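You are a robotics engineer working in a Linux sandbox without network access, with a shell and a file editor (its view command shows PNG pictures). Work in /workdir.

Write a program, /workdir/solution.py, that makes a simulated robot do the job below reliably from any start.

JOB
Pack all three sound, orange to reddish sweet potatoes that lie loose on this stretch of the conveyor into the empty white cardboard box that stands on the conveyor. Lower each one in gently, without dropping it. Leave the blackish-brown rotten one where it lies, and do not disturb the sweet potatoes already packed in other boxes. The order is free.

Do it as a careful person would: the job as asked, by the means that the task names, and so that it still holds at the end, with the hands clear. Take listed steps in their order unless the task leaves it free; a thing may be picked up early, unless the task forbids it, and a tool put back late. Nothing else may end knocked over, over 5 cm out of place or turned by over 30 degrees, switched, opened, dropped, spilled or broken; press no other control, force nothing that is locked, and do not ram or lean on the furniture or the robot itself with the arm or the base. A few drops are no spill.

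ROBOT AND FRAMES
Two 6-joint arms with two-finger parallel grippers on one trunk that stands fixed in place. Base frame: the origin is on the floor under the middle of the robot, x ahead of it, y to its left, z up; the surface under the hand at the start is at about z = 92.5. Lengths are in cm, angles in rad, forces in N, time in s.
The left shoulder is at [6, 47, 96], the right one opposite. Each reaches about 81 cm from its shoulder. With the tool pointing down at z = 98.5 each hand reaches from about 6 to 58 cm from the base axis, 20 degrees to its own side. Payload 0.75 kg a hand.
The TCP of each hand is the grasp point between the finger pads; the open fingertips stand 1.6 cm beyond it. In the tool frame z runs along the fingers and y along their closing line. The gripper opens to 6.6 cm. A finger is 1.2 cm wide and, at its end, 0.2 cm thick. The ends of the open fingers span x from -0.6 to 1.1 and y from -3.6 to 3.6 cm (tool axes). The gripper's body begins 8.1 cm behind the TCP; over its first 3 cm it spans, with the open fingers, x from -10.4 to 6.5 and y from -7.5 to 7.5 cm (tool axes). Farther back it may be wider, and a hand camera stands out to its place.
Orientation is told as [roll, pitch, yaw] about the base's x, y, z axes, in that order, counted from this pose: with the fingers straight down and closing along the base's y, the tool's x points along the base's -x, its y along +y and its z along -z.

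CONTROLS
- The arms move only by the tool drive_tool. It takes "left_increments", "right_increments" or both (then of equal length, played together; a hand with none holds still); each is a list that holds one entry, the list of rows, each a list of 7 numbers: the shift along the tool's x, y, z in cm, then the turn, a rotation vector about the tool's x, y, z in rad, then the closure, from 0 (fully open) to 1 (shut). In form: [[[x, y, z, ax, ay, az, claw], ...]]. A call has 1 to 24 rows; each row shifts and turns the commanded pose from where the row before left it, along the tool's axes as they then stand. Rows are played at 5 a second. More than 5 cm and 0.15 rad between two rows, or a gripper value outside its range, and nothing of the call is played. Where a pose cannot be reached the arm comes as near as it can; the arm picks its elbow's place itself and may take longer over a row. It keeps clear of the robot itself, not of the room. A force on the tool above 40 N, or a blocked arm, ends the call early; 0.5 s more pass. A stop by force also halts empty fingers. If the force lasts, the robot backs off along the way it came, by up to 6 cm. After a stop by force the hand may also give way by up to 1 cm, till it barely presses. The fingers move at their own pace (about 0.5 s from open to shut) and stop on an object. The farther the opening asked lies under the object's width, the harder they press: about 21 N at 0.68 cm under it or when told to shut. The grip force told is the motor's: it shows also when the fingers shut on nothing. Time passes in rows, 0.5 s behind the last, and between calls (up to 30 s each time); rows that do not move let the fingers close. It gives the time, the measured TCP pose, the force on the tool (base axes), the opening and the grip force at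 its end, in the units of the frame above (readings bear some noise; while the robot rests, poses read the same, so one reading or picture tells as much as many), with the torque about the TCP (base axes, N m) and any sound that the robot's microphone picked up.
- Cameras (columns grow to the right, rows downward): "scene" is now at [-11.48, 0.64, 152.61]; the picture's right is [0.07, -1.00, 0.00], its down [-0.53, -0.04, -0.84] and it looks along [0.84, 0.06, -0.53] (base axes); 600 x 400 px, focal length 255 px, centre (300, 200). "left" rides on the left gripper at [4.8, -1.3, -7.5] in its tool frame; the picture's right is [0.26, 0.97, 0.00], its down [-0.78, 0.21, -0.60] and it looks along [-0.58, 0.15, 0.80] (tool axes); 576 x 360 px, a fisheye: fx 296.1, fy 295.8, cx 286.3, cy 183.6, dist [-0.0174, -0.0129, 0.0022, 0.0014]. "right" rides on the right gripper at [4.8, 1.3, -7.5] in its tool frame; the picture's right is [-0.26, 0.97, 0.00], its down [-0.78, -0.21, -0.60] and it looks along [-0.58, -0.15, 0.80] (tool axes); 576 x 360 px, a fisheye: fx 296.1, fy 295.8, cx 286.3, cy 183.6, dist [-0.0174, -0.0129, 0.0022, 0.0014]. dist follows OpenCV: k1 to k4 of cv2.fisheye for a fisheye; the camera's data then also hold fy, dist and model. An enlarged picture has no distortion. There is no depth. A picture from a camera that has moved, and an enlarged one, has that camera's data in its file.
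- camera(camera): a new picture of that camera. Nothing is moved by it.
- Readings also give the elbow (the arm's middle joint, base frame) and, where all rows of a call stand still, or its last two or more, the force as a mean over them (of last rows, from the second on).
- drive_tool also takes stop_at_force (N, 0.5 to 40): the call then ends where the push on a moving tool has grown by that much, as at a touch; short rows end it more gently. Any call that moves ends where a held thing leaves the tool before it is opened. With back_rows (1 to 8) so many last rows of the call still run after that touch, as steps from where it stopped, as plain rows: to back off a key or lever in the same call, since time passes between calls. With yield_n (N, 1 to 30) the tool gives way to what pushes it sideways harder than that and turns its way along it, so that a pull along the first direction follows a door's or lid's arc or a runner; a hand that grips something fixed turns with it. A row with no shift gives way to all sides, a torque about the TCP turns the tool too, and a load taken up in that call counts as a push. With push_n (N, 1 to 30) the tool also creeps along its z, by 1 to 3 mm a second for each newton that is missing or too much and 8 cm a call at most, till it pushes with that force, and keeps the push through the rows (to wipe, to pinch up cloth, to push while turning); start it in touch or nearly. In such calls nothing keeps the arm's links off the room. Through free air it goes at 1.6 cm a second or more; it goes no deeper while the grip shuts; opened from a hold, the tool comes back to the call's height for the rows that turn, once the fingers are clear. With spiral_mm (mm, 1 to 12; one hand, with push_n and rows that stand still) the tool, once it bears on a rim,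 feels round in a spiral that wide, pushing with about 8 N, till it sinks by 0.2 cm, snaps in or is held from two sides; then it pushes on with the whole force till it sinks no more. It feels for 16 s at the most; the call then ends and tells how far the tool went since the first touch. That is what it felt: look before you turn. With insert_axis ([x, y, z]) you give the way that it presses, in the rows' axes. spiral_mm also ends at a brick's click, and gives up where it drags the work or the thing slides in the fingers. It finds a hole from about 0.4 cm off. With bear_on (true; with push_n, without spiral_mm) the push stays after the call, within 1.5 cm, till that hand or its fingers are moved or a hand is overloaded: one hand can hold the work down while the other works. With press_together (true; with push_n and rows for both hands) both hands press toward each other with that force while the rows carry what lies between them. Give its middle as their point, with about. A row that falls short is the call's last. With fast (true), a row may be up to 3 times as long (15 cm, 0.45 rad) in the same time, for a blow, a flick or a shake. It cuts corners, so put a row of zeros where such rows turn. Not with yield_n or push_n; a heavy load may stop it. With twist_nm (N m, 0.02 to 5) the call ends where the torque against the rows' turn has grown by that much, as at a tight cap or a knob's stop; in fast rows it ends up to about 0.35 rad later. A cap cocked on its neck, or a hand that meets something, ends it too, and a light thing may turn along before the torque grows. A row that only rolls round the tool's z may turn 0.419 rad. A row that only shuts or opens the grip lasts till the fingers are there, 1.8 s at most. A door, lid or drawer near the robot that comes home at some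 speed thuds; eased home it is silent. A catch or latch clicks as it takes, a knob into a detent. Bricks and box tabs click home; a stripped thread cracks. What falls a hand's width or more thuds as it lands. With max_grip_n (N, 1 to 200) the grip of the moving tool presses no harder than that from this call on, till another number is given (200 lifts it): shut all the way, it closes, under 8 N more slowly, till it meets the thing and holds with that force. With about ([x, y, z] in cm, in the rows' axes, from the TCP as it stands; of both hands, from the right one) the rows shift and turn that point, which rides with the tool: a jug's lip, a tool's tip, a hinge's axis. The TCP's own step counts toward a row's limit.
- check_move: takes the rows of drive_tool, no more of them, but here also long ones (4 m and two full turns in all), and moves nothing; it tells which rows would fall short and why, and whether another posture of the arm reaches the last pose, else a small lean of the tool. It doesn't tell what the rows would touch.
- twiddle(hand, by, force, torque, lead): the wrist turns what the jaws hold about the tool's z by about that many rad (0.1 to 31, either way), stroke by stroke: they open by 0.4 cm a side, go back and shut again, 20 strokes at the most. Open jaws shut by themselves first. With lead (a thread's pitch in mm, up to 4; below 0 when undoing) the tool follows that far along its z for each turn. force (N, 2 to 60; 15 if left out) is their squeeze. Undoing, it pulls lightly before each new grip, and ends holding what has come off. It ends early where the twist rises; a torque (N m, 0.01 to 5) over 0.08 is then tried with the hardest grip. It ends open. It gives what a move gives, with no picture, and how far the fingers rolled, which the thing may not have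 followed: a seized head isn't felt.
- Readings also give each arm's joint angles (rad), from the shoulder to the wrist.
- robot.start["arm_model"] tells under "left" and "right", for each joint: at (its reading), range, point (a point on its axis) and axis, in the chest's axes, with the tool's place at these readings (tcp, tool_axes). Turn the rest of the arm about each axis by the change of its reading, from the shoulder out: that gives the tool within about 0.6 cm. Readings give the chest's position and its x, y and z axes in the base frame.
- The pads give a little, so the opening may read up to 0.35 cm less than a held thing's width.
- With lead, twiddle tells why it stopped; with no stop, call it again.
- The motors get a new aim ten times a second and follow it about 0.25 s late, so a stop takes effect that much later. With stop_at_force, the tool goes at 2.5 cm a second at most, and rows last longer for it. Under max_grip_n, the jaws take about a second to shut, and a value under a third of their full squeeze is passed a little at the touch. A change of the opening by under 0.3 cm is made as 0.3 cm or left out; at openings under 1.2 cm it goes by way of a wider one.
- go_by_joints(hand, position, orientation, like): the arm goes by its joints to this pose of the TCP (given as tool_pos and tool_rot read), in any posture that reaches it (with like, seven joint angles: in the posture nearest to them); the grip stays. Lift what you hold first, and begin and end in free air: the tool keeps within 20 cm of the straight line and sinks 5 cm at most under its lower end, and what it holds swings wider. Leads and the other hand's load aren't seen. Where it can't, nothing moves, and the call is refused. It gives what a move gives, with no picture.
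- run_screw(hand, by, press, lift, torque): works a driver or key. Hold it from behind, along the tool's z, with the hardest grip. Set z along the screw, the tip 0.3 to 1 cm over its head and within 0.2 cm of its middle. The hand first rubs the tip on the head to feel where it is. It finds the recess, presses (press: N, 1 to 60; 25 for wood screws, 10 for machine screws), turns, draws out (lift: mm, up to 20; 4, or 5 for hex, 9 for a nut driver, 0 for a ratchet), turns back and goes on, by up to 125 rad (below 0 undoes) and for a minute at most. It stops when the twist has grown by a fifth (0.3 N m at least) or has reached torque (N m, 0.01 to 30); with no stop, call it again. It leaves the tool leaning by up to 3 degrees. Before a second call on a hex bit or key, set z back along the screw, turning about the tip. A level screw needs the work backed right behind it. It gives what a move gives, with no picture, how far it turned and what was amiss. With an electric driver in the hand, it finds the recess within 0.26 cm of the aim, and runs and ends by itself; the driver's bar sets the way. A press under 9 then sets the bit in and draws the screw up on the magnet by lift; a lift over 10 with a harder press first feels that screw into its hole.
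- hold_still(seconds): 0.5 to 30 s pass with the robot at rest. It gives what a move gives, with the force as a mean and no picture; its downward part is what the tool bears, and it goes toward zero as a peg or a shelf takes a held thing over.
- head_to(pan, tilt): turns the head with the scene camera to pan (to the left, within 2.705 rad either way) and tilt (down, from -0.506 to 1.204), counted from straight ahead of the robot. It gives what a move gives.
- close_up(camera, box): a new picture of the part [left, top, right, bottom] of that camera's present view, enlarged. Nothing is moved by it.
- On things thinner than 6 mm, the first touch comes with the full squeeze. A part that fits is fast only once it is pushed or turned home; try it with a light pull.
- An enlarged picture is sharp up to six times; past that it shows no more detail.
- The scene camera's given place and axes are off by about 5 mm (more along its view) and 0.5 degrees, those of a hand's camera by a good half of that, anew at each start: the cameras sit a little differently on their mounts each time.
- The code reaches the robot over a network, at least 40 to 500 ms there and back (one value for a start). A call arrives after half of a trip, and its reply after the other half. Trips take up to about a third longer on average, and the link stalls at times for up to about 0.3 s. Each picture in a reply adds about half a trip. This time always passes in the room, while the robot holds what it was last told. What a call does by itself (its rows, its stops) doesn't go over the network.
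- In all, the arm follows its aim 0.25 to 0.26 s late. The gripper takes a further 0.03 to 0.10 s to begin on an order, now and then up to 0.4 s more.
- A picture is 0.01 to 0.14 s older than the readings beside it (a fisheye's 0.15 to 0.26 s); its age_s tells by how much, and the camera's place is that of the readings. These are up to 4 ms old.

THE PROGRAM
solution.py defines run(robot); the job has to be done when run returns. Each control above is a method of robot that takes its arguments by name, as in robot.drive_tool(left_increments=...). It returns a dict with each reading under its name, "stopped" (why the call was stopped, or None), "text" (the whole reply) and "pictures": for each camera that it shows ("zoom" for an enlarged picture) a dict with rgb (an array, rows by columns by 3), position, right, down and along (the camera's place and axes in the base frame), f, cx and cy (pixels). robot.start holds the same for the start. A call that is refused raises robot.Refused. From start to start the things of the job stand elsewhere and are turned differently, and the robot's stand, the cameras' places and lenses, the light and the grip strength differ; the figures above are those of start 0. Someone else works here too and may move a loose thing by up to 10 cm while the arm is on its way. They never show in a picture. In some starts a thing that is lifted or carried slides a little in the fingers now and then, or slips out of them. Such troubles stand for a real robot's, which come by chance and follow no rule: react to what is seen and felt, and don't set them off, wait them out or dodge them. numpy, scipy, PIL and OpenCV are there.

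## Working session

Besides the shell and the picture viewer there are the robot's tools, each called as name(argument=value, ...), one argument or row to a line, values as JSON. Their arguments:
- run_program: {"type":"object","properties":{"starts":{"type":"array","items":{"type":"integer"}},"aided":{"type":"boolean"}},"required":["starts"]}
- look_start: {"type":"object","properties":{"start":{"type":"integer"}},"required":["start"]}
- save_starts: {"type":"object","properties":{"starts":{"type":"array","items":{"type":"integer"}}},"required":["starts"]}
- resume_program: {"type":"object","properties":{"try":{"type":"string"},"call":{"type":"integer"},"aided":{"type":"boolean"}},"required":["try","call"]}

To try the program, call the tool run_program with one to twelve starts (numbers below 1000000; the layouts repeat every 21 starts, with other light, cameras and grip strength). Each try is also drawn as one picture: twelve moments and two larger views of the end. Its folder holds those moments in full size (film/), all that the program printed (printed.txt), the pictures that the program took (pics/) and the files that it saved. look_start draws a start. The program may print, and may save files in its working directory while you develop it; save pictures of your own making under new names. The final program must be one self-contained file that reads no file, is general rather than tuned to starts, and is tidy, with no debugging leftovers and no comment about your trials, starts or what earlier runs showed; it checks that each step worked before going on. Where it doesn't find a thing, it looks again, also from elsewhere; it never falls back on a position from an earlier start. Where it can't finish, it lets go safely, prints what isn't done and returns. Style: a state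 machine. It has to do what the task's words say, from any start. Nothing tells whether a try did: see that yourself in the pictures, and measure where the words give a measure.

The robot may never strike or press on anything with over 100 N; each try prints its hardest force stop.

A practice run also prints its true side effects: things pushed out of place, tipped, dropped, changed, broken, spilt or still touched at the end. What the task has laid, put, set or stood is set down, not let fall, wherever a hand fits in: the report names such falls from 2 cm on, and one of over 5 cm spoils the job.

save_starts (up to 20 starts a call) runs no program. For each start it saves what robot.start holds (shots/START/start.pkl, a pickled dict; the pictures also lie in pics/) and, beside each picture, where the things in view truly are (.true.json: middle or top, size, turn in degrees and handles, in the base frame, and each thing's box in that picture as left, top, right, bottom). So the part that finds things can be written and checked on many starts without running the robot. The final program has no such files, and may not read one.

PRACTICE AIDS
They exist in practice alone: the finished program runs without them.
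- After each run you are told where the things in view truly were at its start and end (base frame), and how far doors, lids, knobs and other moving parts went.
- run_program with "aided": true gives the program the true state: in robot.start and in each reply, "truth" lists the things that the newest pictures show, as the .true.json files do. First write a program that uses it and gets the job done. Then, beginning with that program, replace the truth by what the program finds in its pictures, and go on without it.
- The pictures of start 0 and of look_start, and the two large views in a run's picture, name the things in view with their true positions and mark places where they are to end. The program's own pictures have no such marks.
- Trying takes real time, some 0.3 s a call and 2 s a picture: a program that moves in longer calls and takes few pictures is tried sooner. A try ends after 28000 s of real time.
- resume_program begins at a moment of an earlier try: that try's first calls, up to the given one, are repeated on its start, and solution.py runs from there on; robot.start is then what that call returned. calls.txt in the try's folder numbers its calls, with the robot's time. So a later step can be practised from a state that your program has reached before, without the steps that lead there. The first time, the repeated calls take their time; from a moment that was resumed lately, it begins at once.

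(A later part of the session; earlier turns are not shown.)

```bash
cd /workdir; ls; ls dev; cat dev/build.sh; wc -l dev/p*.py; cat dev/p1_head.py dev/p2_vision.py
```

```text
dev
pics
runs
shots
solution.py
start0
a.txt
b.txt
build.sh
col.py
core.py
dev_log.py
ed.py
exp1.py
g.py
grip.py
lib0.py
ov.py
p1_head.py
p2_vision.py
p3_plan.py
p4_arm.py
p5_job.py
prof.py
rect.py
rp.py
show.py
summ.py
t1.py
t10.py
t11.py
t12.py
t2.py
t3.py
t4.py
t5.py
t6.py
t7.py
t8.py
t9.py
#!/bin/bash
cd /workdir/dev
cat p1_head.py p2_vision.py p3_plan.py p4_arm.py p5_job.py > core.py
if [ "$1" = final ]; then cp core.py ../solution.py; else cat core.py dev_log.py > ../solution.py; fi
python -c "import core"
  151 dev/p1_head.py
  235 dev/p2_vision.py
  362 dev/p3_plan.py
  142 dev/p4_arm.py
  396 dev/p5_job.py
    2 dev/prof.py
 1288 total
"""Pack the three sound sweet potatoes from the conveyor into the empty box.

The scene camera finds the conveyor, the box and the potatoes.  The camera of
the picking hand then guides the fingers onto each potato.  Grasps, places in
the box and the ways between them are chosen against a model of the gripper and
of what stands round it.  Lengths are in cm, angles in rad, in the base frame.
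"""
import copy
import enum
import itertools
from dataclasses import dataclass, replace

import cv2
import numpy as np
from scipy import ndimage
from scipy.optimize import least_squares, minimize
from scipy.spatial.transform import Rotation

POTATO_COUNT = 3
SIDES = {"left": 1.0, "right": -1.0}

# The conveyor runs along y.  Its parts are placed from the inner face of the near rail.
BELT_Z = 92.5
BELT_WIDTH = 68.0
STRETCH = 66.0
RAIL_HEIGHT, RAIL_WIDTH = 5.5, 3.0
CORD_OFFSET, CORD_RADIUS = 23.7, 0.55
DIVIDER_OFFSET, DIVIDER_HEIGHT = 29.7, 4.3

# The box: half sizes, wall height, and the slope at which it rides on the cord.
BOX_HALF = np.array([15.0, 20.0])
BOX_INNER = np.array([13.6, 19.3])
BOX_HEIGHT, BOX_TAB, BOX_POST, BOX_FLOOR, BOX_SLOPE = 13.0, 1.3, 3.5, 0.5, 0.047

# The gripper, in its tool frame.
FULL_OPENING = 6.6
TIP_REACH = 1.6
TOOL_DOWN = np.diag([-1.0, 1.0, -1.0])
UP = np.array([0.0, 0.0, 1.0])

# A potato: its height over its width, the least area that it covers,
# and the log of its red over the belt's green below which it is rotten.
FLATNESS = 0.84
LEAST_AREA = 17.0
ROTTEN_SHADE = -0.02


def turn(vectors):
    """Rotation matrices from rotation vectors."""
    return Rotation.from_rotvec(vectors).as_matrix()


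def turn_between(start, end):
    """Rotation vector, in the axes of start, that leads from start to end."""
    return Rotation.from_matrix(start.T @ end).as_rotvec()


def heading(yaw):
    return np.stack([np.cos(yaw), np.sin(yaw), np.zeros_like(yaw)], -1)


def grid(*axes):
    """All combinations of the values on the axes, one to a row."""
    return np.stack(np.meshgrid(*axes, indexing="ij"), -1).reshape(-1, len(axes)).astype(float)


def span(low, high, step):
    return np.linspace(low, high, int(np.ceil((high - low) / step - 1e-9)) + 1)


# ---------------------------------------------------------------- things


@dataclass
class Potato:
    centre: np.ndarray
    yaw: float
    length: float
    width: float
    shade: float = 0.0
    whole: bool = True

    @property
    def axis(self):
        return heading(self.yaw)

    @property
    def sound(self):
        return self.shade > ROTTEN_SHADE

    def distance(self, points):
        offset = points - self.centre
        reach = max(self.length - self.width, 0.0) / 2
        along = np.clip(offset @ self.axis, -reach, reach)
        return np.linalg.norm(offset - along[..., None] * self.axis, axis=-1) - self.width / 2


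@dataclass
class Box:
    x: float
    y: float
    yaw: float

    @property
    def frame(self):
        """Origin (the middle of the underside) and axes."""
        origin = np.array([self.x, self.y, BELT_Z + BOX_SLOPE * BOX_HALF[0]])
        return origin, turn([0.0, -BOX_SLOPE, 0.0]) @ turn([0.0, 0.0, self.yaw])

    def local(self, points):
        origin, axes = self.frame
        return (points - origin) @ axes

    def world(self, points):
        origin, axes = self.frame
        return points @ axes.T + origin

    def contains(self, points):
        return np.all(np.abs(self.local(points)[..., :2]) < BOX_HALF, axis=-1)

    def floor_z(self, points):
        return points[..., 2] - self.local(points)[..., 2] + BOX_FLOOR

    def wall_distance(self, points):
        local = self.local(points)
        a, b = np.abs(local[..., 0]), np.abs(local[..., 1])
        outside = np.hypot(np.maximum(a - BOX_HALF[0], 0), np.maximum(b - BOX_HALF[1], 0))
        to_post = (BOX_INNER.sum() - BOX_POST - a - b) / np.sqrt(2)
        inside = np.minimum(np.minimum(BOX_INNER[0] - a, BOX_INNER[1] - b), to_post)
        above = local[..., 2] - BOX_HEIGHT - BOX_TAB * (a < 7.0)
        return np.hypot(np.maximum(outside, inside), np.maximum(above, 0))

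    def hides(self, eye, points, grow):
        """Whether the box, grown by so much, stands between the eye and each point."""
        start = self.local(eye)
        way = self.local(points) - start
        way = np.where(np.abs(way) < 1e-9, 1e-9, way)
        low = (np.append(-BOX_HALF - grow, -2.0) - start) / way
        high = (np.append(BOX_HALF + grow, BOX_HEIGHT + grow) - start) / way
        enter, leave = np.minimum(low, high).max(-1), np.maximum(low, high).min(-1)
        return (enter < leave) & (enter < 1) & (leave > 0)

    def shows(self, eye, points, shrink):
        """Whether each point is seen through the open top, so far from the rim."""
        start, local = self.local(eye), self.local(points)
        share = (start[2] - BOX_HEIGHT) / (start[2] - local[..., 2:])
        at_rim = np.abs(start + np.maximum(share, 0) * (local - start))[..., :2]
        clear = np.all(at_rim < BOX_INNER - shrink, -1) & (at_rim.sum(-1) < BOX_INNER.sum() - BOX_POST - shrink)
        return clear & self.contains(points)


# ---------------------------------------------------------------- vision


class View:
    """A picture with its camera.  Tones are log(R/G), log(B/G) and log(G)."""

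    def __init__(self, picture):
        self.eye = np.array(picture["position"], float)
        self.axes = np.array([picture[k] for k in ("right", "down", "along")], float).T
        self.focal = np.array([picture["f"], picture.get("fy", picture["f"])], float)
        self.middle = np.array([picture["cx"], picture["cy"]], float) - 0.5
        self.dist = picture["dist"] if picture.get("model") == "fisheye" else None
        rgb = cv2.GaussianBlur(np.asarray(picture["rgb"], np.float32), (0, 0), 0.8)
        red, green, blue = np.log(rgb + 4.0).transpose(2, 0, 1)
        # Where red is clipped, it is taken to lie as far over green as green does over blue.
        red = np.where(rgb[..., 0] > 248, np.maximum(red, 2 * green - blue), red)
        self.tones = np.dstack([red - green, blue - green, green])
        self.covered = np.zeros_like(green)

    def tilted(self, spin, pivot):
        """The same picture, from a camera turned about the pivot."""
        view = copy.copy(self)
        view.eye, view.axes = pivot + spin @ (self.eye - pivot), spin @ self.axes
        return view

    def pixels(self, points):
        seen = (points - self.eye) @ self.axes
        off_axis = np.linalg.norm(seen[..., :2], axis=-1) + 1e-9
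        angle = np.arctan2(off_axis, seen[..., 2])
        if self.dist is None:
            radius = np.tan(np.minimum(angle, 1.5))
        else:
            angle = np.minimum(angle, 1.5)
            radius = angle * (1 + sum(k * angle ** (2 * i + 2) for i, k in enumerate(self.dist)))
        return self.middle + self.focal * seen[..., :2] * (radius / off_axis)[..., None]

    def sample(self, image, points):
        """The image's values at these points; NaN where they are out of view."""
        pixels = self.pixels(points)
        return ndimage.map_coordinates(image, [pixels[..., 1], pixels[..., 0]], order=1, cval=np.nan)

    def tones_at(self, points):
        tones = np.stack([self.sample(self.tones[..., i], points) for i in range(3)], -1)
        tones[self.sample(self.covered, points) > 0] = np.nan
        return tones

    def belt_tone(self):
        """The belt's colour: that of the greener part of what is lit at its level."""
        ground = grid(span(30, 95, 1.5), span(-STRETCH, STRETCH, 1.5), [BELT_Z])
        tones = self.tones_at(ground)
        tones = tones[np.isfinite(tones[:, 0])]
        tones = tones[tones[:, 2] > np.percentile(tones[:, 2], 80) - 0.6]
        return np.median(tones[tones[:, 0] < np.percentile(tones[:, 0], 10) + 0.06], axis=0)

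    def balance(self, tone):
        """Count all tones from the belt's, which removes the colour cast."""
        self.tones = self.tones - tone.astype(np.float32)
        red, blue, light = self.tones.transpose(2, 0, 1)
        off_green = np.maximum(red + 0.5 * blue, red - 0.08)
        self.green = np.where(self.covered > 0, np.nan, np.clip((0.11 - off_green) / 0.09, 0, 1) * (light > -1.1))
        return self


def orangeness(tones):
    return tones[..., 0] - 0.7 * tones[..., 1]


def edge_contrast(view, image, bright, dark):
    """Mean step of the image from the dark points to the bright ones, along the last list."""
    return np.nan_to_num(view.sample(image, bright) - view.sample(image, dark)).mean(-1)


def find_rail(view, ys):
    """x of the near rail's inner edge, seen from afar as where the belt's green ends; or None."""
    xs = span(15.0, 55.0, 0.1)
    edge = grid(xs, ys, [BELT_Z + RAIL_HEIGHT]).reshape(len(xs), -1, 3)
    score = np.mean([edge_contrast(view, view.green, edge + [d, 0, 0], edge - [d, 0, 0])
                     for d in (0.3, 0.7, 1.5, 2.5)], axis=0)
    return float(xs[score.argmax()]) if score.max() > 0.3 else None


def find_strip(view, near, width, sign):
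    """A bright (sign 1) or dark (-1) strip that runs about along y, seen from close by.

    Gives the x of its middle at the y of the point near, and its slant; or None.
    """
    x, slant = grid(near[0] + span(-3.5, 3.5, 0.1), span(-0.14, 0.14, 0.02)).T
    along = span(-12.0, 12.0, 0.6)
    line = np.stack(np.broadcast_arrays(x[:, None] + slant[:, None] * along, near[1] + along, near[2]), -1)
    light = np.where(view.covered > 0, np.nan, sign * view.tones[..., 2])

    def edge(side):
        steps = [view.sample(light, line + [side * (width / 2 - gap), 0, 0])
                 - view.sample(light, line + [side * (width / 2 + gap), 0, 0]) for gap in (0.15, 0.45)]
        steps = np.clip(steps, -0.3, 0.3).mean(0)
        return np.nansum(steps, -1) / np.maximum(np.isfinite(steps).sum(-1), 0.35 * len(along))

    score = (edge(1) + edge(-1)) / 2 - 0.1 * np.abs(slant)
    best = score.argmax()
    return (float(x[best]), float(slant[best])) if score[best] > 0.16 else None


def box_outline():
    """Points on those of the box's edges that stand against the belt, and their outer sides."""
    short, long = BOX_HALF
    outline = [(x, s * long, BOX_HEIGHT, 0, s, 0) for s in (1, -1) for x in (*span(-14, -7, 1), *span(7, 14, 1))]
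    outline += [(short + 0.4, s * y, BOX_HEIGHT, 0.7, 0, 0.5) for s in (1, -1) for y in span(8, 19, 1)]
    outline += [(-short, s * long, z, 0, s, 0) for s in (1, -1) for z in span(7, 12.5, 0.7)]
    return np.hsplit(np.array(outline, float), 2)


def find_box(view, known=None):
    """Fit the box's outline against the belt; None if nothing like it is in view.

    A known box is given back as it is, unless another place fits clearly better.
    """
    points, normals = box_outline()

    def score(poses, gaps=(0.25, 0.5, 0.8)):
        spins = turn([0.0, -BOX_SLOPE, 0.0]) @ turn(poses[:, 2:] * UP)
        origins = np.c_[poses[:, :2], np.full(len(poses), BELT_Z + BOX_SLOPE * BOX_HALF[0])]
        edge = points @ spins.transpose(0, 2, 1) + origins[:, None]
        out = normals @ spins.transpose(0, 2, 1)
        return np.mean([edge_contrast(view, view.green, edge + g * out, edge - g * out) for g in gaps], axis=0)

    poses = grid(span(34.0, 70.0, 2.0), span(-26.0, 26.0, 2.0), span(-0.6, 0.6, 0.1))
    for step, gaps in ((1.0, (1.5, 3.0)), (0.4, (0.7, 1.5)), (0.15, (0.4, 0.8))):
        best = poses[np.argsort(-score(poses, gaps))[:12]]
        poses = (best[:, None] + grid(*[range(-2, 3)] * 3) * [step, step, step / 25]).reshape(-1, 3)
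    scores = score(poses)
    if known and scores.max() < max(score(np.array([[known.x, known.y, known.yaw]]))[0] + 0.1, 0.3):
        return known
    return Box(*poses[scores.argmax()]) if scores.max() > 0.3 else None


def find_potatoes(view, region, level, cell, allowed, rail=-np.inf):
    """Potatoes in a region (x0, x1, y0, y1), from a top view on the plane of their middles.

    allowed(points) tells where on that plane a potato can be seen at all.  Near the rail,
    whose face mirrors them dimly, only the vivid part of a blob counts.
    """
    xs, ys = np.arange(region[0], region[1], cell), np.arange(region[2], region[3], cell)
    points = grid(xs, ys, [level]).reshape(len(xs), len(ys), 3)
    tones = view.tones_at(points)
    visible = np.isfinite(tones[..., 0]) & allowed(points)
    tones = np.nan_to_num(tones)
    mask = visible & (orangeness(tones) > 0.24) & (tones[..., 0] > 0.16) & (tones[..., 2] > -1.5)
    red = tones[..., 0] + tones[..., 2]
    vividness = orangeness(tones) * np.exp(red)
    blobs, count = ndimage.label(mask)
    peaks = np.array(ndimage.maximum(vividness, blobs, range(count + 1)))
    mask = ndimage.binary_fill_holes(mask & ((points[..., 0] > rail + 3.0) | (vividness > 0.33 * peaks[blobs])))
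    cores = ndimage.distance_transform_edt(mask) * cell >= 0.55
    if not cores.any():
        return []
    bodies, count = ndimage.label(ndimage.distance_transform_edt(~cores) * cell <= 0.55)
    blind = ndimage.distance_transform_edt(np.pad(visible, 1))[1:-1, 1:-1] * cell < 0.3 + cell
    found = []
    for label in range(1, count + 1):
        for body in split_touching(bodies == label, points, cell):
            if body.sum() * cell ** 2 >= 3.0 and points[body][:, 0].mean() > rail - 0.7:
                potato = measure_potato(points[body], view.eye)
                around = visible & ~mask & (ndimage.distance_transform_edt(~body) * cell < 5.0)
                ground = np.median(tones[around, 2]) if around.any() else 0.0
                potato.shade = float(np.percentile(red[body], 60) - ground)
                potato.whole = (body & blind).sum() * cell ** 2 < 0.3
                found.append(potato)
    return found


def split_touching(body, points, cell):
    """Part a blob by straight cuts for as long as ellipses fit the parts more tightly than the whole."""
    def ellipse_area(part):
        return np.sqrt(max(np.linalg.det(np.cov(part[:, :2].T)), 0.0))

    inside, least_count = points[body], int(LEAST_AREA / cell ** 2)
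    if len(inside) < 2.5 * least_count:
        return [body]
    best, least = None, 0.95 * ellipse_area(inside)
    for normal in heading(span(0.0, 3.0, 0.15)):
        order = inside[np.argsort(inside @ normal)]
        for cut in np.linspace(least_count, len(order) - least_count, 15).astype(int):
            area = ellipse_area(order[:cut]) + ellipse_area(order[cut:])
            if area < least:
                best, least = (points - order[cut]) @ normal < 0, area
    if best is None:
        return [body]
    return split_touching(body & best, points, cell) + split_touching(body & ~best, points, cell)


def measure_potato(points, eye):
    """The lying ellipsoid whose shadow, as cast from the eye, has these points' moments."""
    centre = points.mean(0)
    slant = (centre - eye)[:2] / (centre - eye)[2]
    spread = 4 * np.cov(points[:, :2].T)
    half_height = 1.8
    for _ in range(3):
        squares, directions = np.linalg.eigh(spread - half_height ** 2 * np.outer(slant, slant))
        half_width, half_length = np.sqrt(np.maximum(squares, 1.0))
        half_height = (half_height + np.clip(FLATNESS * half_width, 1.4, 2.2)) / 2
    yaw = float(np.arctan2(directions[1, 1], directions[0, 1]))
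    return Potato(centre, yaw, 2 * float(half_length), 2 * float(half_width))


@dataclass
class Sighting:
    """A potato as a hand's camera saw it.  The eye counts from the TCP; all is as the motors tell it."""

    position: np.ndarray
    rotation: np.ndarray
    eye: np.ndarray
    ray: np.ndarray
    potato: Potato

    def misfit(self, spin, centre, rotation):
        """How far along and across the potato the turned ray misses its middle, over what is to be expected."""
        eye, ray = self.position + spin @ self.eye, spin @ self.ray
        miss = eye + ray * (centre[2] - eye[2]) / ray[2] - centre
        doubt = 0.08 + 1.5 * np.linalg.norm(turn_between(self.rotation, rotation))
        axis = self.potato.axis
        return [miss @ axis / (doubt + (0.12 if self.potato.whole else 20.0)), miss @ np.cross(UP, axis) / doubt]


def fit_tilt(sightings, twist):
    """The turn of a hand about its TCP that makes its sightings agree, given the part of it about z."""
    last = sightings[-1]

    def misfit(unknown):
        spin, centre = turn([*unknown[:2], twist]), np.append(unknown[2:], last.potato.centre[2])
        return np.r_[np.ravel([s.misfit(spin, centre, last.rotation) for s in sightings]), unknown[:2] / 0.05]

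    lean = least_squares(misfit, np.r_[0.0, 0.0, last.potato.centre[:2]]).x[:2]
    return turn([*np.clip(lean, -0.1, 0.1), twist])
```

```bash
cd /workdir; cat dev/p3_plan.py dev/p4_arm.py
```

```text
# ---------------------------------------------------------------- planning


class Linkage:
    """One arm's kinematics, elbow up.

    Its angles are the swing, the upper arm's and the forearm's lean from the
    vertical, and the three angles of the wrist.
    """

    def __init__(self, start, hand):
        model = start["arm_model"][hand]
        chain = np.array([model["point"][1], model["point"][3], model["point"][5], model["tcp"]], float)
        self.shoulder = np.array(start["chest position"]) + chain[0] @ np.array(start["chest axes"])
        self.upper, self.fore, self.tool = np.linalg.norm(np.diff(chain, axis=0), axis=1)
        self.bend_limit = model["range"][5][1] - 0.1
        self.roll_limit = model["range"][6][1] - 0.15

    def angles(self, positions, rotations):
        wrist = positions - self.tool * rotations[..., 2] - self.shoulder
        reach = np.linalg.norm(wrist, axis=-1)
        swing = np.arctan2(wrist[..., 1], wrist[..., 0])
        lean = np.arccos(wrist[..., 2] / reach)

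        def corner(near, far):
            return np.arccos(np.clip((near ** 2 + reach ** 2 - far ** 2) / (2 * near * reach), -1, 1))

        upper, fore = lean - corner(self.upper, self.fore), lean + corner(self.fore, self.upper)
        rest = np.swapaxes(self.forearm_axes(swing, fore), -1, -2) @ rotations
        return np.stack([swing, upper, fore, np.arctan2(rest[..., 1, 2], rest[..., 0, 2]),
                         np.arccos(np.clip(rest[..., 2, 2], -1, 1)),
                         np.arctan2(rest[..., 2, 1], -rest[..., 2, 0])], -1)

    def allows(self, angles, spare=0.0):
        """Whether the arm can stand so, with some rad to spare."""
        return ((angles[..., 2] - angles[..., 1] > 0.3 + 2 * spare)
                & (angles[..., 4] > 0.3) & (angles[..., 4] < self.bend_limit - spare)
                & (np.abs(angles[..., 3]) < 1.6) & (np.abs(angles[..., 5]) < self.roll_limit - spare))

    def forearm_axes(self, swing, fore):
        return euler("ZY", np.stack([swing, fore], -1))

    def pose(self, angles):
        forearm = self.forearm_axes(angles[..., 0], angles[..., 2])
        rotations = forearm @ euler("ZYZ", angles[..., 3:])
        upper = self.forearm_axes(angles[..., 0], angles[..., 1])[..., 2]
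        positions = self.shoulder + self.upper * upper + self.fore * forearm[..., 2] + self.tool * rotations[..., 2]
        return positions, rotations

    def raised(self, angles, lift):
        """The same posture, swung up about the shoulder."""
        return angles - np.asarray(lift)[..., None] * np.array([0, 1, 1, 0, 0, 0])

    def outward_lean(self, positions, lean):
        """Rotations that point a hanging tool away from the shoulder."""
        out = (positions - self.shoulder) * [1, 1, 0]
        return turn(np.cross(out / np.linalg.norm(out, axis=-1, keepdims=True), UP) * np.asarray(lean)[..., None])


def euler(order, angles):
    """Rotations made of turns about the named axes, each carried along by those before it."""
    flat = np.eye(3)
    for name, angle in zip(order, angles.reshape(-1, len(order)).T):
        flat = flat @ turn(np.outer(angle, np.eye(3)["XYZ".index(name)]))
    return flat.reshape(angles.shape[:-1] + (3, 3))


def finger_points():
    """Points on one shut finger's surface, the four of its tip first."""
    points = []
    for back in (*span(0.0, 6.0, 0.75), 7.0, 8.8):
        flare = min(back, 6.0)
        points += itertools.product((-0.25 - 0.37 * flare, 0.75 + 0.33 * flare),
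                                    (0.08 * flare, 0.3 + 0.38 * flare), (TIP_REACH - back,))
    return np.array(points)


FINGER = finger_points()
BODY = np.vstack([
    grid([-1.9, 1.9], span(-7.5, 7.5, 1.5), [-7.3, -9.6]),
    grid([3.2, 4.8, 6.5], [-2.6, 0.0, 2.6], [-7.3]),
    [(x, y, z) for x, z in ((-3.3, -8.4), (-4.8, -11.6), (-6.4, -11.4), (-8.3, -10.5), (-10.3, -9.6), (-11.3, -11.7))
     for y in (-2.2, 0.0, 2.2)],
    [(3.8 * np.cos(a), 3.8 * np.sin(a), z) for a in span(0, 5.5, 0.8) for z in (-14.0, -17.0, -20.0, -23.0)],
])


def both_fingers(opening, points=FINGER):
    """Tool-frame points of the two fingers at one opening, or at each of several."""
    one = points + np.asarray(opening)[..., None, None] / 2 * np.array([0.0, 1.0, 0.0])
    return np.concatenate([one, one * [1, -1, 1]], axis=-2)


def placed(points, positions, rotations):
    """Tool-frame points in the base frame, for each pose."""
    return points @ np.swapaxes(rotations, -1, -2) + positions[..., None, :]


@dataclass
class Load:
    """A potato in the fingers, in the tool frame."""

    centre: np.ndarray
    axis: np.ndarray
    length: float
    width: float

    @property
    def points(self):
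        along = np.linspace(-1, 1, 9)[:, None, None]
        side = np.array([0.0, 1.0, 0.0])
        under = np.cross(self.axis, side)
        ring = np.array([side, -side, under, -under]) * self.width / 2 * np.sqrt(1 - along ** 2)
        return (self.centre + along * self.axis * (self.length / 2 + 0.7) + ring).reshape(-1, 3)


@dataclass
class Room:
    """What the hand has to keep off."""

    rail: float
    box: Box
    potatoes: list

    def ground_z(self, points):
        on_cord = np.abs(points[..., 0] - self.rail - CORD_OFFSET) < CORD_RADIUS + 0.35
        return np.where(self.box.contains(points), self.box.floor_z(points), BELT_Z + 2 * CORD_RADIUS * on_cord)

    def clearance(self, points):
        """Least distance from anything but the ground, along the last list of points."""
        x, y, z = np.moveaxis(points, -1, 0)
        gaps = [self.box.wall_distance(points) - 1.0,
                corner_distance(np.abs(x - self.rail + RAIL_WIDTH / 2) - RAIL_WIDTH / 2, z - BELT_Z - RAIL_HEIGHT)]
        divider = corner_distance(np.abs(x - self.rail - DIVIDER_OFFSET) - 0.5, z - BELT_Z - DIVIDER_HEIGHT)
        gaps.append(np.where(y > self.box.y + BOX_HALF[1], divider, np.inf))
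        gaps += [potato.distance(points) - 0.2 for potato in self.potatoes]
        return np.min(gaps, axis=(0, -1))

    def hand_clearance(self, linkage, angles, carried):
        """Clearance of forearm, gripper and the carried tool-frame points in each posture."""
        positions, rotations = linkage.pose(angles)
        body = placed(BODY, positions, rotations)
        forearm = linkage.forearm_axes(angles[..., 0], angles[..., 2])
        link = placed(grid([3.0], [-2.0, 2.0], span(-20.0, -4.0, 2.0)),
                      positions - linkage.tool * rotations[..., 2], forearm)
        gap = self.clearance(np.concatenate([body, link, placed(carried, positions, rotations)], axis=-2))
        return np.minimum(gap, body[..., 2].min(-1) - BELT_Z - 2.5)


def corner_distance(beside, above):
    """Signed distance from a block, given the offsets from its side and its top."""
    inside = np.minimum(np.maximum(beside, above), 0)
    return np.hypot(np.maximum(beside, 0), np.maximum(above, 0)) + inside


def lack(value, wanted, scale):
    """A cost that grows as a value falls short of what is wanted."""
    return (np.maximum(wanted - value, 0) / scale) ** 2


def cheapest(costs, further_costs):
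    """Index and total of the best candidate; the further costs are worked out only as needed."""
    order = [i for i in np.argsort(costs) if np.isfinite(costs[i])]
    best, least = None, np.inf
    for first in range(0, len(order), 100):
        chunk = np.array(order[first:first + 100])
        if costs[chunk[0]] >= least:
            break
        totals = costs[chunk] + further_costs(chunk)
        if totals.min() < least:
            best, least = chunk[totals.argmin()], float(totals.min())
    return best, least


@dataclass
class Grasp:
    position: np.ndarray
    rotation: np.ndarray
    opening: float
    sink: float
    depth: float
    load: Load
    cost: float


PAD = np.array([0.25, 0.0, 0.0])
TIP_GAP = 0.25
# The hand comes in a little from its camera's side, so that the potato stays in the picture.
BACKWARD = np.array([0.22, 0.0, -1.0])
APPROACH = 8.0


def plan_grasp(linkage, room, potato, like=None):
    """The best way to take a potato across its waist; None if there is none.

    With like, the tool's rotation is kept near that one.
    """
    flip, skew, pitch, roll, jaws = grid([0, np.pi], span(-0.4, 0.4, 0.2), span(-0.7, 0.7, 0.14),
                                         span(-0.6, 0.6, 0.075), range(4)).T
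    rotations = euler("ZXZY", np.stack([potato.yaw + flip, roll, skew, pitch], -1)) @ TOOL_DOWN
    needed = potato.width / np.cos(skew) + np.abs(np.tan(skew))
    free = np.maximum(FULL_OPENING - needed, 0.2)
    narrow = np.minimum(free / 2, 0.45)
    gap_plus = np.choose(jaws.astype(int), [free / 2, narrow, narrow, np.minimum(free - narrow, 1.0)])
    gap_minus = np.choose(jaws.astype(int), [free / 2, narrow, np.minimum(free - narrow, 1.0), narrow])
    opening = np.minimum(needed + gap_plus + gap_minus, FULL_OPENING)
    level = potato.centre - rotations @ PAD + rotations[..., 1] * ((gap_plus - gap_minus) / 2)[:, None]

    def standoff(width):
        """How far back along the tool its tips come to stand just over the ground."""
        tips = placed(both_fingers(width, FINGER[:4]), level, rotations)
        steps = span(0.0, 2.0, 0.1)[:, None, None, None]
        tips = tips - steps * rotations[:, None, :, 2]
        clear = (tips[..., 2] - room.ground_z(tips)).min(-1) >= TIP_GAP
        return np.where(clear.any(0), steps.ravel()[clear.argmax(0)], np.inf)

    back_shut = standoff(np.minimum(needed + 0.3, opening))
    back_open = np.minimum(np.maximum(standoff(opening), back_shut), 3.0)
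    back_shut = np.minimum(back_shut, back_open)
    depth = (TIP_REACH - back_shut) * np.cos(pitch)
    positions = level - back_open[:, None] * rotations[..., 2]
    way = positions + span(0.0, APPROACH, 2.0)[:, None, None] * (rotations @ BACKWARD)
    angles = linkage.angles(way, np.broadcast_to(rotations, way.shape + (3,)))
    costs = ((roll / 0.5) ** 2 + (pitch / 0.5) ** 2 + (skew / 0.25) ** 2 + lack(depth, 1.3, 0.5)
             + lack(TIP_REACH - back_open, 0.5, 0.4) + 0.6 * lack(gap_plus, 1.0, 0.6) + 0.6 * lack(gap_minus, 1.0, 0.6)
             + 0.1 * np.abs(angles[0, :, 5]))
    if like is not None:
        costs += 0.6 * Rotation.from_matrix(like.T @ rotations).magnitude()
    costs[~linkage.allows(angles, 0.06 if like is None else 0.02).all(0) | (depth < 0.1)] = np.inf

    def crowding(chunk):
        gap = room.hand_clearance(linkage, angles[:, chunk], both_fingers(opening[chunk])).min(0)
        return np.where(gap > -0.7, lack(gap, 0.9, 0.45), np.inf)

    best, cost = cheapest(costs, crowding)
    if best is None:
        return None
    axis = rotations[best].T @ potato.axis * [1, 0, 1]
    load = Load(PAD + back_shut[best] * UP, axis / np.linalg.norm(axis), potato.length, potato.width)
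    return Grasp(positions[best], rotations[best], float(opening[best]), float(back_open[best] - back_shut[best]),
                 float(depth[best]), load, cost)


@dataclass
class Place:
    angles: np.ndarray
    lift: float
    cost: float


def release_opening(load):
    return min(load.width + 1.2, FULL_OPENING)


def plan_place(linkage, room, load, spots, spot_costs):
    """The best posture for laying the load down on one of the spots, reached by an arc from above."""
    spot, yaw, lean = grid(range(len(spots)), span(-np.pi, np.pi, np.pi / 12)[1:], span(-0.3, 0.7, 0.1)).T
    centres = spots[spot.astype(int)]
    rotations = linkage.outward_lean(centres, lean) @ turn(yaw[:, None] * UP) @ TOOL_DOWN
    half_height = FLATNESS * load.width / 2
    slope = (rotations @ load.axis)[:, 2]
    underside = np.hypot(0.45 * load.length * slope, half_height * np.sqrt(1 - slope ** 2))
    tips = (both_fingers(release_opening(load), FINGER[:4]) - load.centre) @ rotations.transpose(0, 2, 1)
    height = np.maximum(underside, -tips[..., 2].min(-1))
    centres[:, 2] = room.ground_z(centres) + height
    angles = linkage.angles(centres - rotations @ load.centre, rotations)
    costs = (spot_costs[spot.astype(int)] + ((height - half_height) / 0.45) ** 2 + (lean / 0.6) ** 2
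             + (rotations[:, 2, 1] / 0.35) ** 2 + 0.1 * np.abs(angles[:, 5]))
    costs[~linkage.allows(angles, 0.05)] = np.inf
    carried = np.vstack([both_fingers(release_opening(load)), load.points])
    radius = np.linalg.norm(centres - linkage.shoulder, axis=-1)
    lifts = (BOX_HEIGHT + 6.0) / radius

    walls = replace(room, potatoes=[])

    def crowding(chunk):
        arc = linkage.raised(angles[chunk], np.array([0, 0.08, 0.17, 0.27, 0.4, 0.55, 0.7])[:, None] * lifts[chunk])
        gap = walls.hand_clearance(linkage, arc, carried).min(0)
        low = placed(carried, *linkage.pose(arc[:2]))
        touching = sum(lack(p.distance(low).min((0, -1)), 1.2, 1.0) for p in room.potatoes)
        return np.where(gap > 0.0, lack(gap, 2.2, 0.7) + touching, np.inf)

    best, cost = cheapest(costs, crowding)
    return None if best is None else Place(angles[best], float(lifts[best]), cost)


def plan_packing(linkage, room, load):
    """A place on the box's floor.  The arm's own side is filled first, to leave room for the other."""
    local = grid(span(-7.5, 7.5, 1.5), span(-13.5, 13.5, 1.5), [2.0])
    spots = room.box.world(local)
    costs = lack(local[:, 1] * np.sign(linkage.shoulder[1]), 9.0, 7.0)
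    for potato in room.potatoes:
        costs += lack(potato.distance(spots), load.width / 2, 1.0)
    costs[np.linalg.norm(spots - linkage.shoulder, axis=-1) > linkage.upper + linkage.fore + 12.0] = np.inf
    return plan_place(linkage, room, load, spots, costs)


def plan_laying_aside(linkage, room, load, near):
    """A free place on the belt, close to a point."""
    spots = grid(room.rail + span(7.0, 17.0, 2.5), near[1] + span(-12.0, 12.0, 3.0), [BELT_Z + 2.0])
    gaps = np.array([room.clearance(spot[None]) for spot in spots])
    costs = lack(gaps, 8.0, 3.0) + np.linalg.norm(spots - near, axis=1) / 10
    return plan_place(linkage, room, load, spots, np.where(room.box.contains(spots), np.inf, costs))


def plan_exit(linkage, room, position, rotation, carried):
    """The freest short straight way up from a pose, for the tool as it is turned."""
    slants = grid(span(-0.45, 0.45, 0.15), span(-0.45, 0.45, 0.15), [-1.0])
    ways = slants @ rotation.T
    ways /= np.linalg.norm(ways, axis=1, keepdims=True)
    line = position + span(0.0, APPROACH, 1.0)[:, None, None] * ways
    angles = linkage.angles(line, np.broadcast_to(rotation, line.shape + (3,)))
    gaps = room.hand_clearance(linkage, angles, carried)
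    costs = lack(gaps, 1.5, 0.8).mean(0) + np.abs(slants[:, :2]).sum(1) + 2 * (1 - ways[:, 2])
    costs += 20.0 * (~linkage.allows(angles)).mean(0)
    return angles[:, costs.argmin()]


def plan_look(linkage, room, target, rotation, distance):
    """A free posture, turned much like rotation, from which the hand's camera sees the target."""
    lean, nearer, aside = grid(span(-0.5, 0.7, 0.1), [0.0, 2.0, 4.0, -3.0], [1.0, 0.3]).T
    rotations = linkage.outward_lean(target, lean) @ rotation
    offsets = (distance - nearer)[:, None] * BACKWARD * np.c_[aside, np.ones((len(aside), 2))]
    positions = target + (rotations @ offsets[..., None])[..., 0]
    angles = linkage.angles(positions, rotations)
    costs = (lean / 0.2) ** 2 + (nearer / 3.0) ** 2 + (1 - aside)
    costs[~linkage.allows(angles)] = np.inf
    eyes = positions + rotations @ np.array([4.8, 0.0, -7.5])
    ring = target + 4.5 * heading(span(0.0, 5.5, 0.8))

    def hindrance(chunk):
        gap = room.hand_clearance(linkage, angles[chunk], both_fingers(FULL_OPENING))
        if room.box.contains(target):
            hidden = [1 - room.box.shows(eye, ring, 0.0).mean() for eye in eyes[chunk]]
        else:
            hidden = [room.box.hides(eye, ring, 0.0).mean() for eye in eyes[chunk]]
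        return np.where(gap > 0.5, lack(gap, 2.0, 1.0) + 6.0 * np.array(hidden), np.inf)

    best, _ = cheapest(costs, hindrance)
    return None if best is None else angles[best]


def plan_way(linkage, room, start, end, carried):
    """Postures from start to end, arched as high as it takes to keep clear."""
    share = np.linspace(0, 1, 60)
    best, least = None, np.inf
    for lift, haste in itertools.product((0.0, 0.05, 0.1, 0.17, 0.25, 0.35, 0.5), (1.0, 0.4, 2.5)):
        rise = np.sin(np.pi * share)
        progress = (share ** haste if haste >= 1 else 1 - (1 - share) ** (1 / haste))[:, None]
        way = linkage.raised(start + progress * (end - start), lift * rise)
        gaps = room.hand_clearance(linkage, way, carried)
        positions = linkage.pose(way)[0]
        wanted = np.minimum(2.5, np.minimum(gaps[0] + 0.3 * np.linalg.norm(positions - positions[0], axis=1),
                                            gaps[-1] + 0.3 * np.linalg.norm(positions - positions[-1], axis=1)))
        cost = 3.0 * lift + 0.1 * (haste != 1.0) + lack(gaps - wanted, 0.0, 0.5).max()
        if cost < least:
            best, least = way, cost
        if least <= 3.0 * lift + 0.05:
            break
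    return best if least < 12.0 else None


# ---------------------------------------------------------------- arms


FEEL_STEP = 0.3


class Trouble(Exception):
    """A step did not work out; the hand is to be freed and the job taken up again."""


def finger_outline():
    """Points on the open fingers' outline near their tips, with its direction and its outer side."""
    lines = []
    for s in (1.0, -1.0):
        front, back = np.array([-0.19, s * 3.32, TIP_REACH]), np.array([0.7, s * 3.32, TIP_REACH])
        lines += [(front, back - front, (0, 0, 1), 6),
                  (front, (-1.08, s * 0.3, -3.0), (-1, -0.6 * s, 0), 12),
                  (back + [0, s * 0.46, 0], (0.72, s, -3.0), (1, 0.3 * s, 0), 12)]
    rows = [(start + share * np.array(way), way, out) for start, way, out, count in lines
            for share in np.linspace(0, 1, count + 2)[1:-1]]
    return np.array(rows, float).transpose(1, 0, 2)


def find_mount_shift(view, position, rotation):
    """How far a hand's camera sits from its given place (tool frame), by where it sees the fingers."""
    points, ways, outs = finger_outline()
    normals = np.cross(ways, points - rotation.T @ (view.eye - position))
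    normals *= (np.sign((normals * outs).sum(1)) / np.linalg.norm(normals, axis=1))[:, None]
    light = view.tones[..., 2]
    shift, score = np.zeros(3), 0.0
    for reach, step, gaps in ((0.75, 0.15, (0.1, 0.25)), (0.15, 0.05, (0.05, 0.1)), (0.05, 0.025, (0.03, 0.06))):
        shifts = shift + grid(*[span(-reach, reach, step)] * 3)
        edge = points - shifts[:, None]
        steps = [view.sample(light, placed(edge + g * normals, position, rotation))
                 - view.sample(light, placed(edge - g * normals, position, rotation)) for g in gaps]
        scores = np.clip(np.nan_to_num(steps), -0.8, 0.8).mean((0, 2))
        shift, score = shifts[scores.argmax()], scores.max()
    return shift if score > 0.4 else np.zeros(3)


class Arm:
    """One arm with its gripper and camera.  aim is the commanded pose, which the tool trails."""

    def __init__(self, robot, name):
        self.robot, self.name = robot, name
        self.linkage = Linkage(robot.start, name)
        self.read(robot.start)
        self.aim = self.position, self.rotation
        self.home = self.linkage.angles(*self.aim)
        self.closure = 0.0
        self.tilt = np.eye(3)
        view = View(robot.start["pictures"][name])
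        self.mount_shift = find_mount_shift(view, self.position, self.rotation)
        self.cover_fingers(view)
        self.belt_tone = view.belt_tone()

    def read(self, reply):
        self.position = np.array(reply[self.name + "_tool_pos"], float)
        self.rotation = Rotation.from_euler("xyz", reply[self.name + "_tool_rot"]).as_matrix() @ TOOL_DOWN
        self.opening = float(reply[self.name + "_width"])

    @property
    def angles(self):
        return self.linkage.angles(*self.aim)

    @property
    def at_home(self):
        return np.linalg.norm(self.position - self.linkage.pose(self.home)[0]) < 3.0

    def drive(self, positions, rotations, **options):
        """Play the poses, one to a row.  False if the robot stopped on the way."""
        rows = []
        for position, rotation in zip(positions, rotations):
            rows.append([*(self.aim[1].T @ (position - self.aim[0])), *turn_between(self.aim[1], rotation),
                         self.closure])
            self.aim = position, rotation
        for part in np.array_split(np.array(rows), -(-len(rows) // 24)):
            reply = self.robot.drive_tool(**{self.name + "_increments": [part.tolist()]}, **options)
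            self.read(reply)
            if reply["stopped"]:
                self.aim = self.position, self.rotation
                return False
        return True

    def follow(self, way, pace=3.5, **options):
        """Go through these postures with a soft start and stop, by at most pace cm a row."""
        positions, rotations = self.linkage.pose(way)
        twists = Rotation.from_matrix(np.swapaxes(rotations[:-1], 1, 2) @ rotations[1:]).magnitude()
        shifts = np.linalg.norm(np.diff(positions, axis=0), axis=1)
        length = np.r_[0.0, np.cumsum(np.maximum(shifts / pace, twists / 0.125) + 1e-6)]
        count = int(np.ceil(length[-1])) + 2
        speeds = np.minimum(np.minimum(np.arange(1, count + 1), np.arange(count, 0, -1)), 3.0)
        marks = np.cumsum(speeds) / speeds.sum() * length[-1]
        angles = np.stack([np.interp(marks, length, column) for column in way.T], -1)
        positions, rotations = self.linkage.pose(angles)
        start = self.linkage.pose(way[0])
        fading = (1 - marks / length[-1])[:, None]
        return self.drive(positions + fading * (self.aim[0] - start[0]),
                          rotations @ turn(fading * turn_between(start[1], self.aim[1])), **options)

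    def step_to(self, position, rotation=None, pace=2.0, **options):
        """Go straight by as much as the tool is off this pose, which makes up for its trailing."""
        shift = position - self.position
        twist = np.zeros(3) if rotation is None else turn_between(self.tilt @ self.rotation, rotation)
        count = int(max(np.linalg.norm(shift) / pace, np.linalg.norm(twist) / 0.1)) + 1
        shares = np.arange(1, count + 1)[:, None] / count
        return self.drive(self.aim[0] + shares * shift, self.aim[1] @ turn(shares * twist), **options)

    def set_fingers(self, opening, rows=1):
        """Open or shut to this width, over so many rows."""
        closures = np.linspace(self.closure, np.clip(1.0 - opening / FULL_OPENING, 0.0, 1.0), rows + 1)[1:]
        self.closure = float(closures[-1])
        still = [[0.0] * 6 + [float(c)] for c in (*closures, self.closure, self.closure)]
        self.read(self.robot.drive_tool(**{self.name + "_increments": [still]}))

    def feel_down(self, expected):
        """Sink in small steps till the tool stalls.  False if it has not well under the expected height."""
        stalls = 0
        while self.position[2] > expected - 2.0:
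            height = self.position[2]
            if not self.drive([self.aim[0] - FEEL_STEP * UP], [self.aim[1]]):
                return True
            stalls = stalls + 1 if height - self.position[2] < 0.4 * FEEL_STEP else 0
            # Friction alone can hold the tool for a step or two, so an early stall has to last longer.
            if stalls >= (2 if height < expected + 0.4 else 3):
                return True
        return False

    def cover_fingers(self, view):
        view.eye = view.eye + self.rotation @ self.mount_shift
        fingers = view.pixels(placed(both_fingers(self.opening), self.position, self.rotation))
        for finger in np.split(fingers, 2):
            cv2.fillConvexPoly(view.covered, cv2.convexHull(np.round(finger).astype(np.int32)), 1.0)

    def look(self):
        view = View(self.robot.camera(camera=self.name)["pictures"][self.name])
        self.cover_fingers(view)
        tone = self.belt_tone.copy()
        tone[2] = view.belt_tone()[2]
        return view.balance(tone)
```

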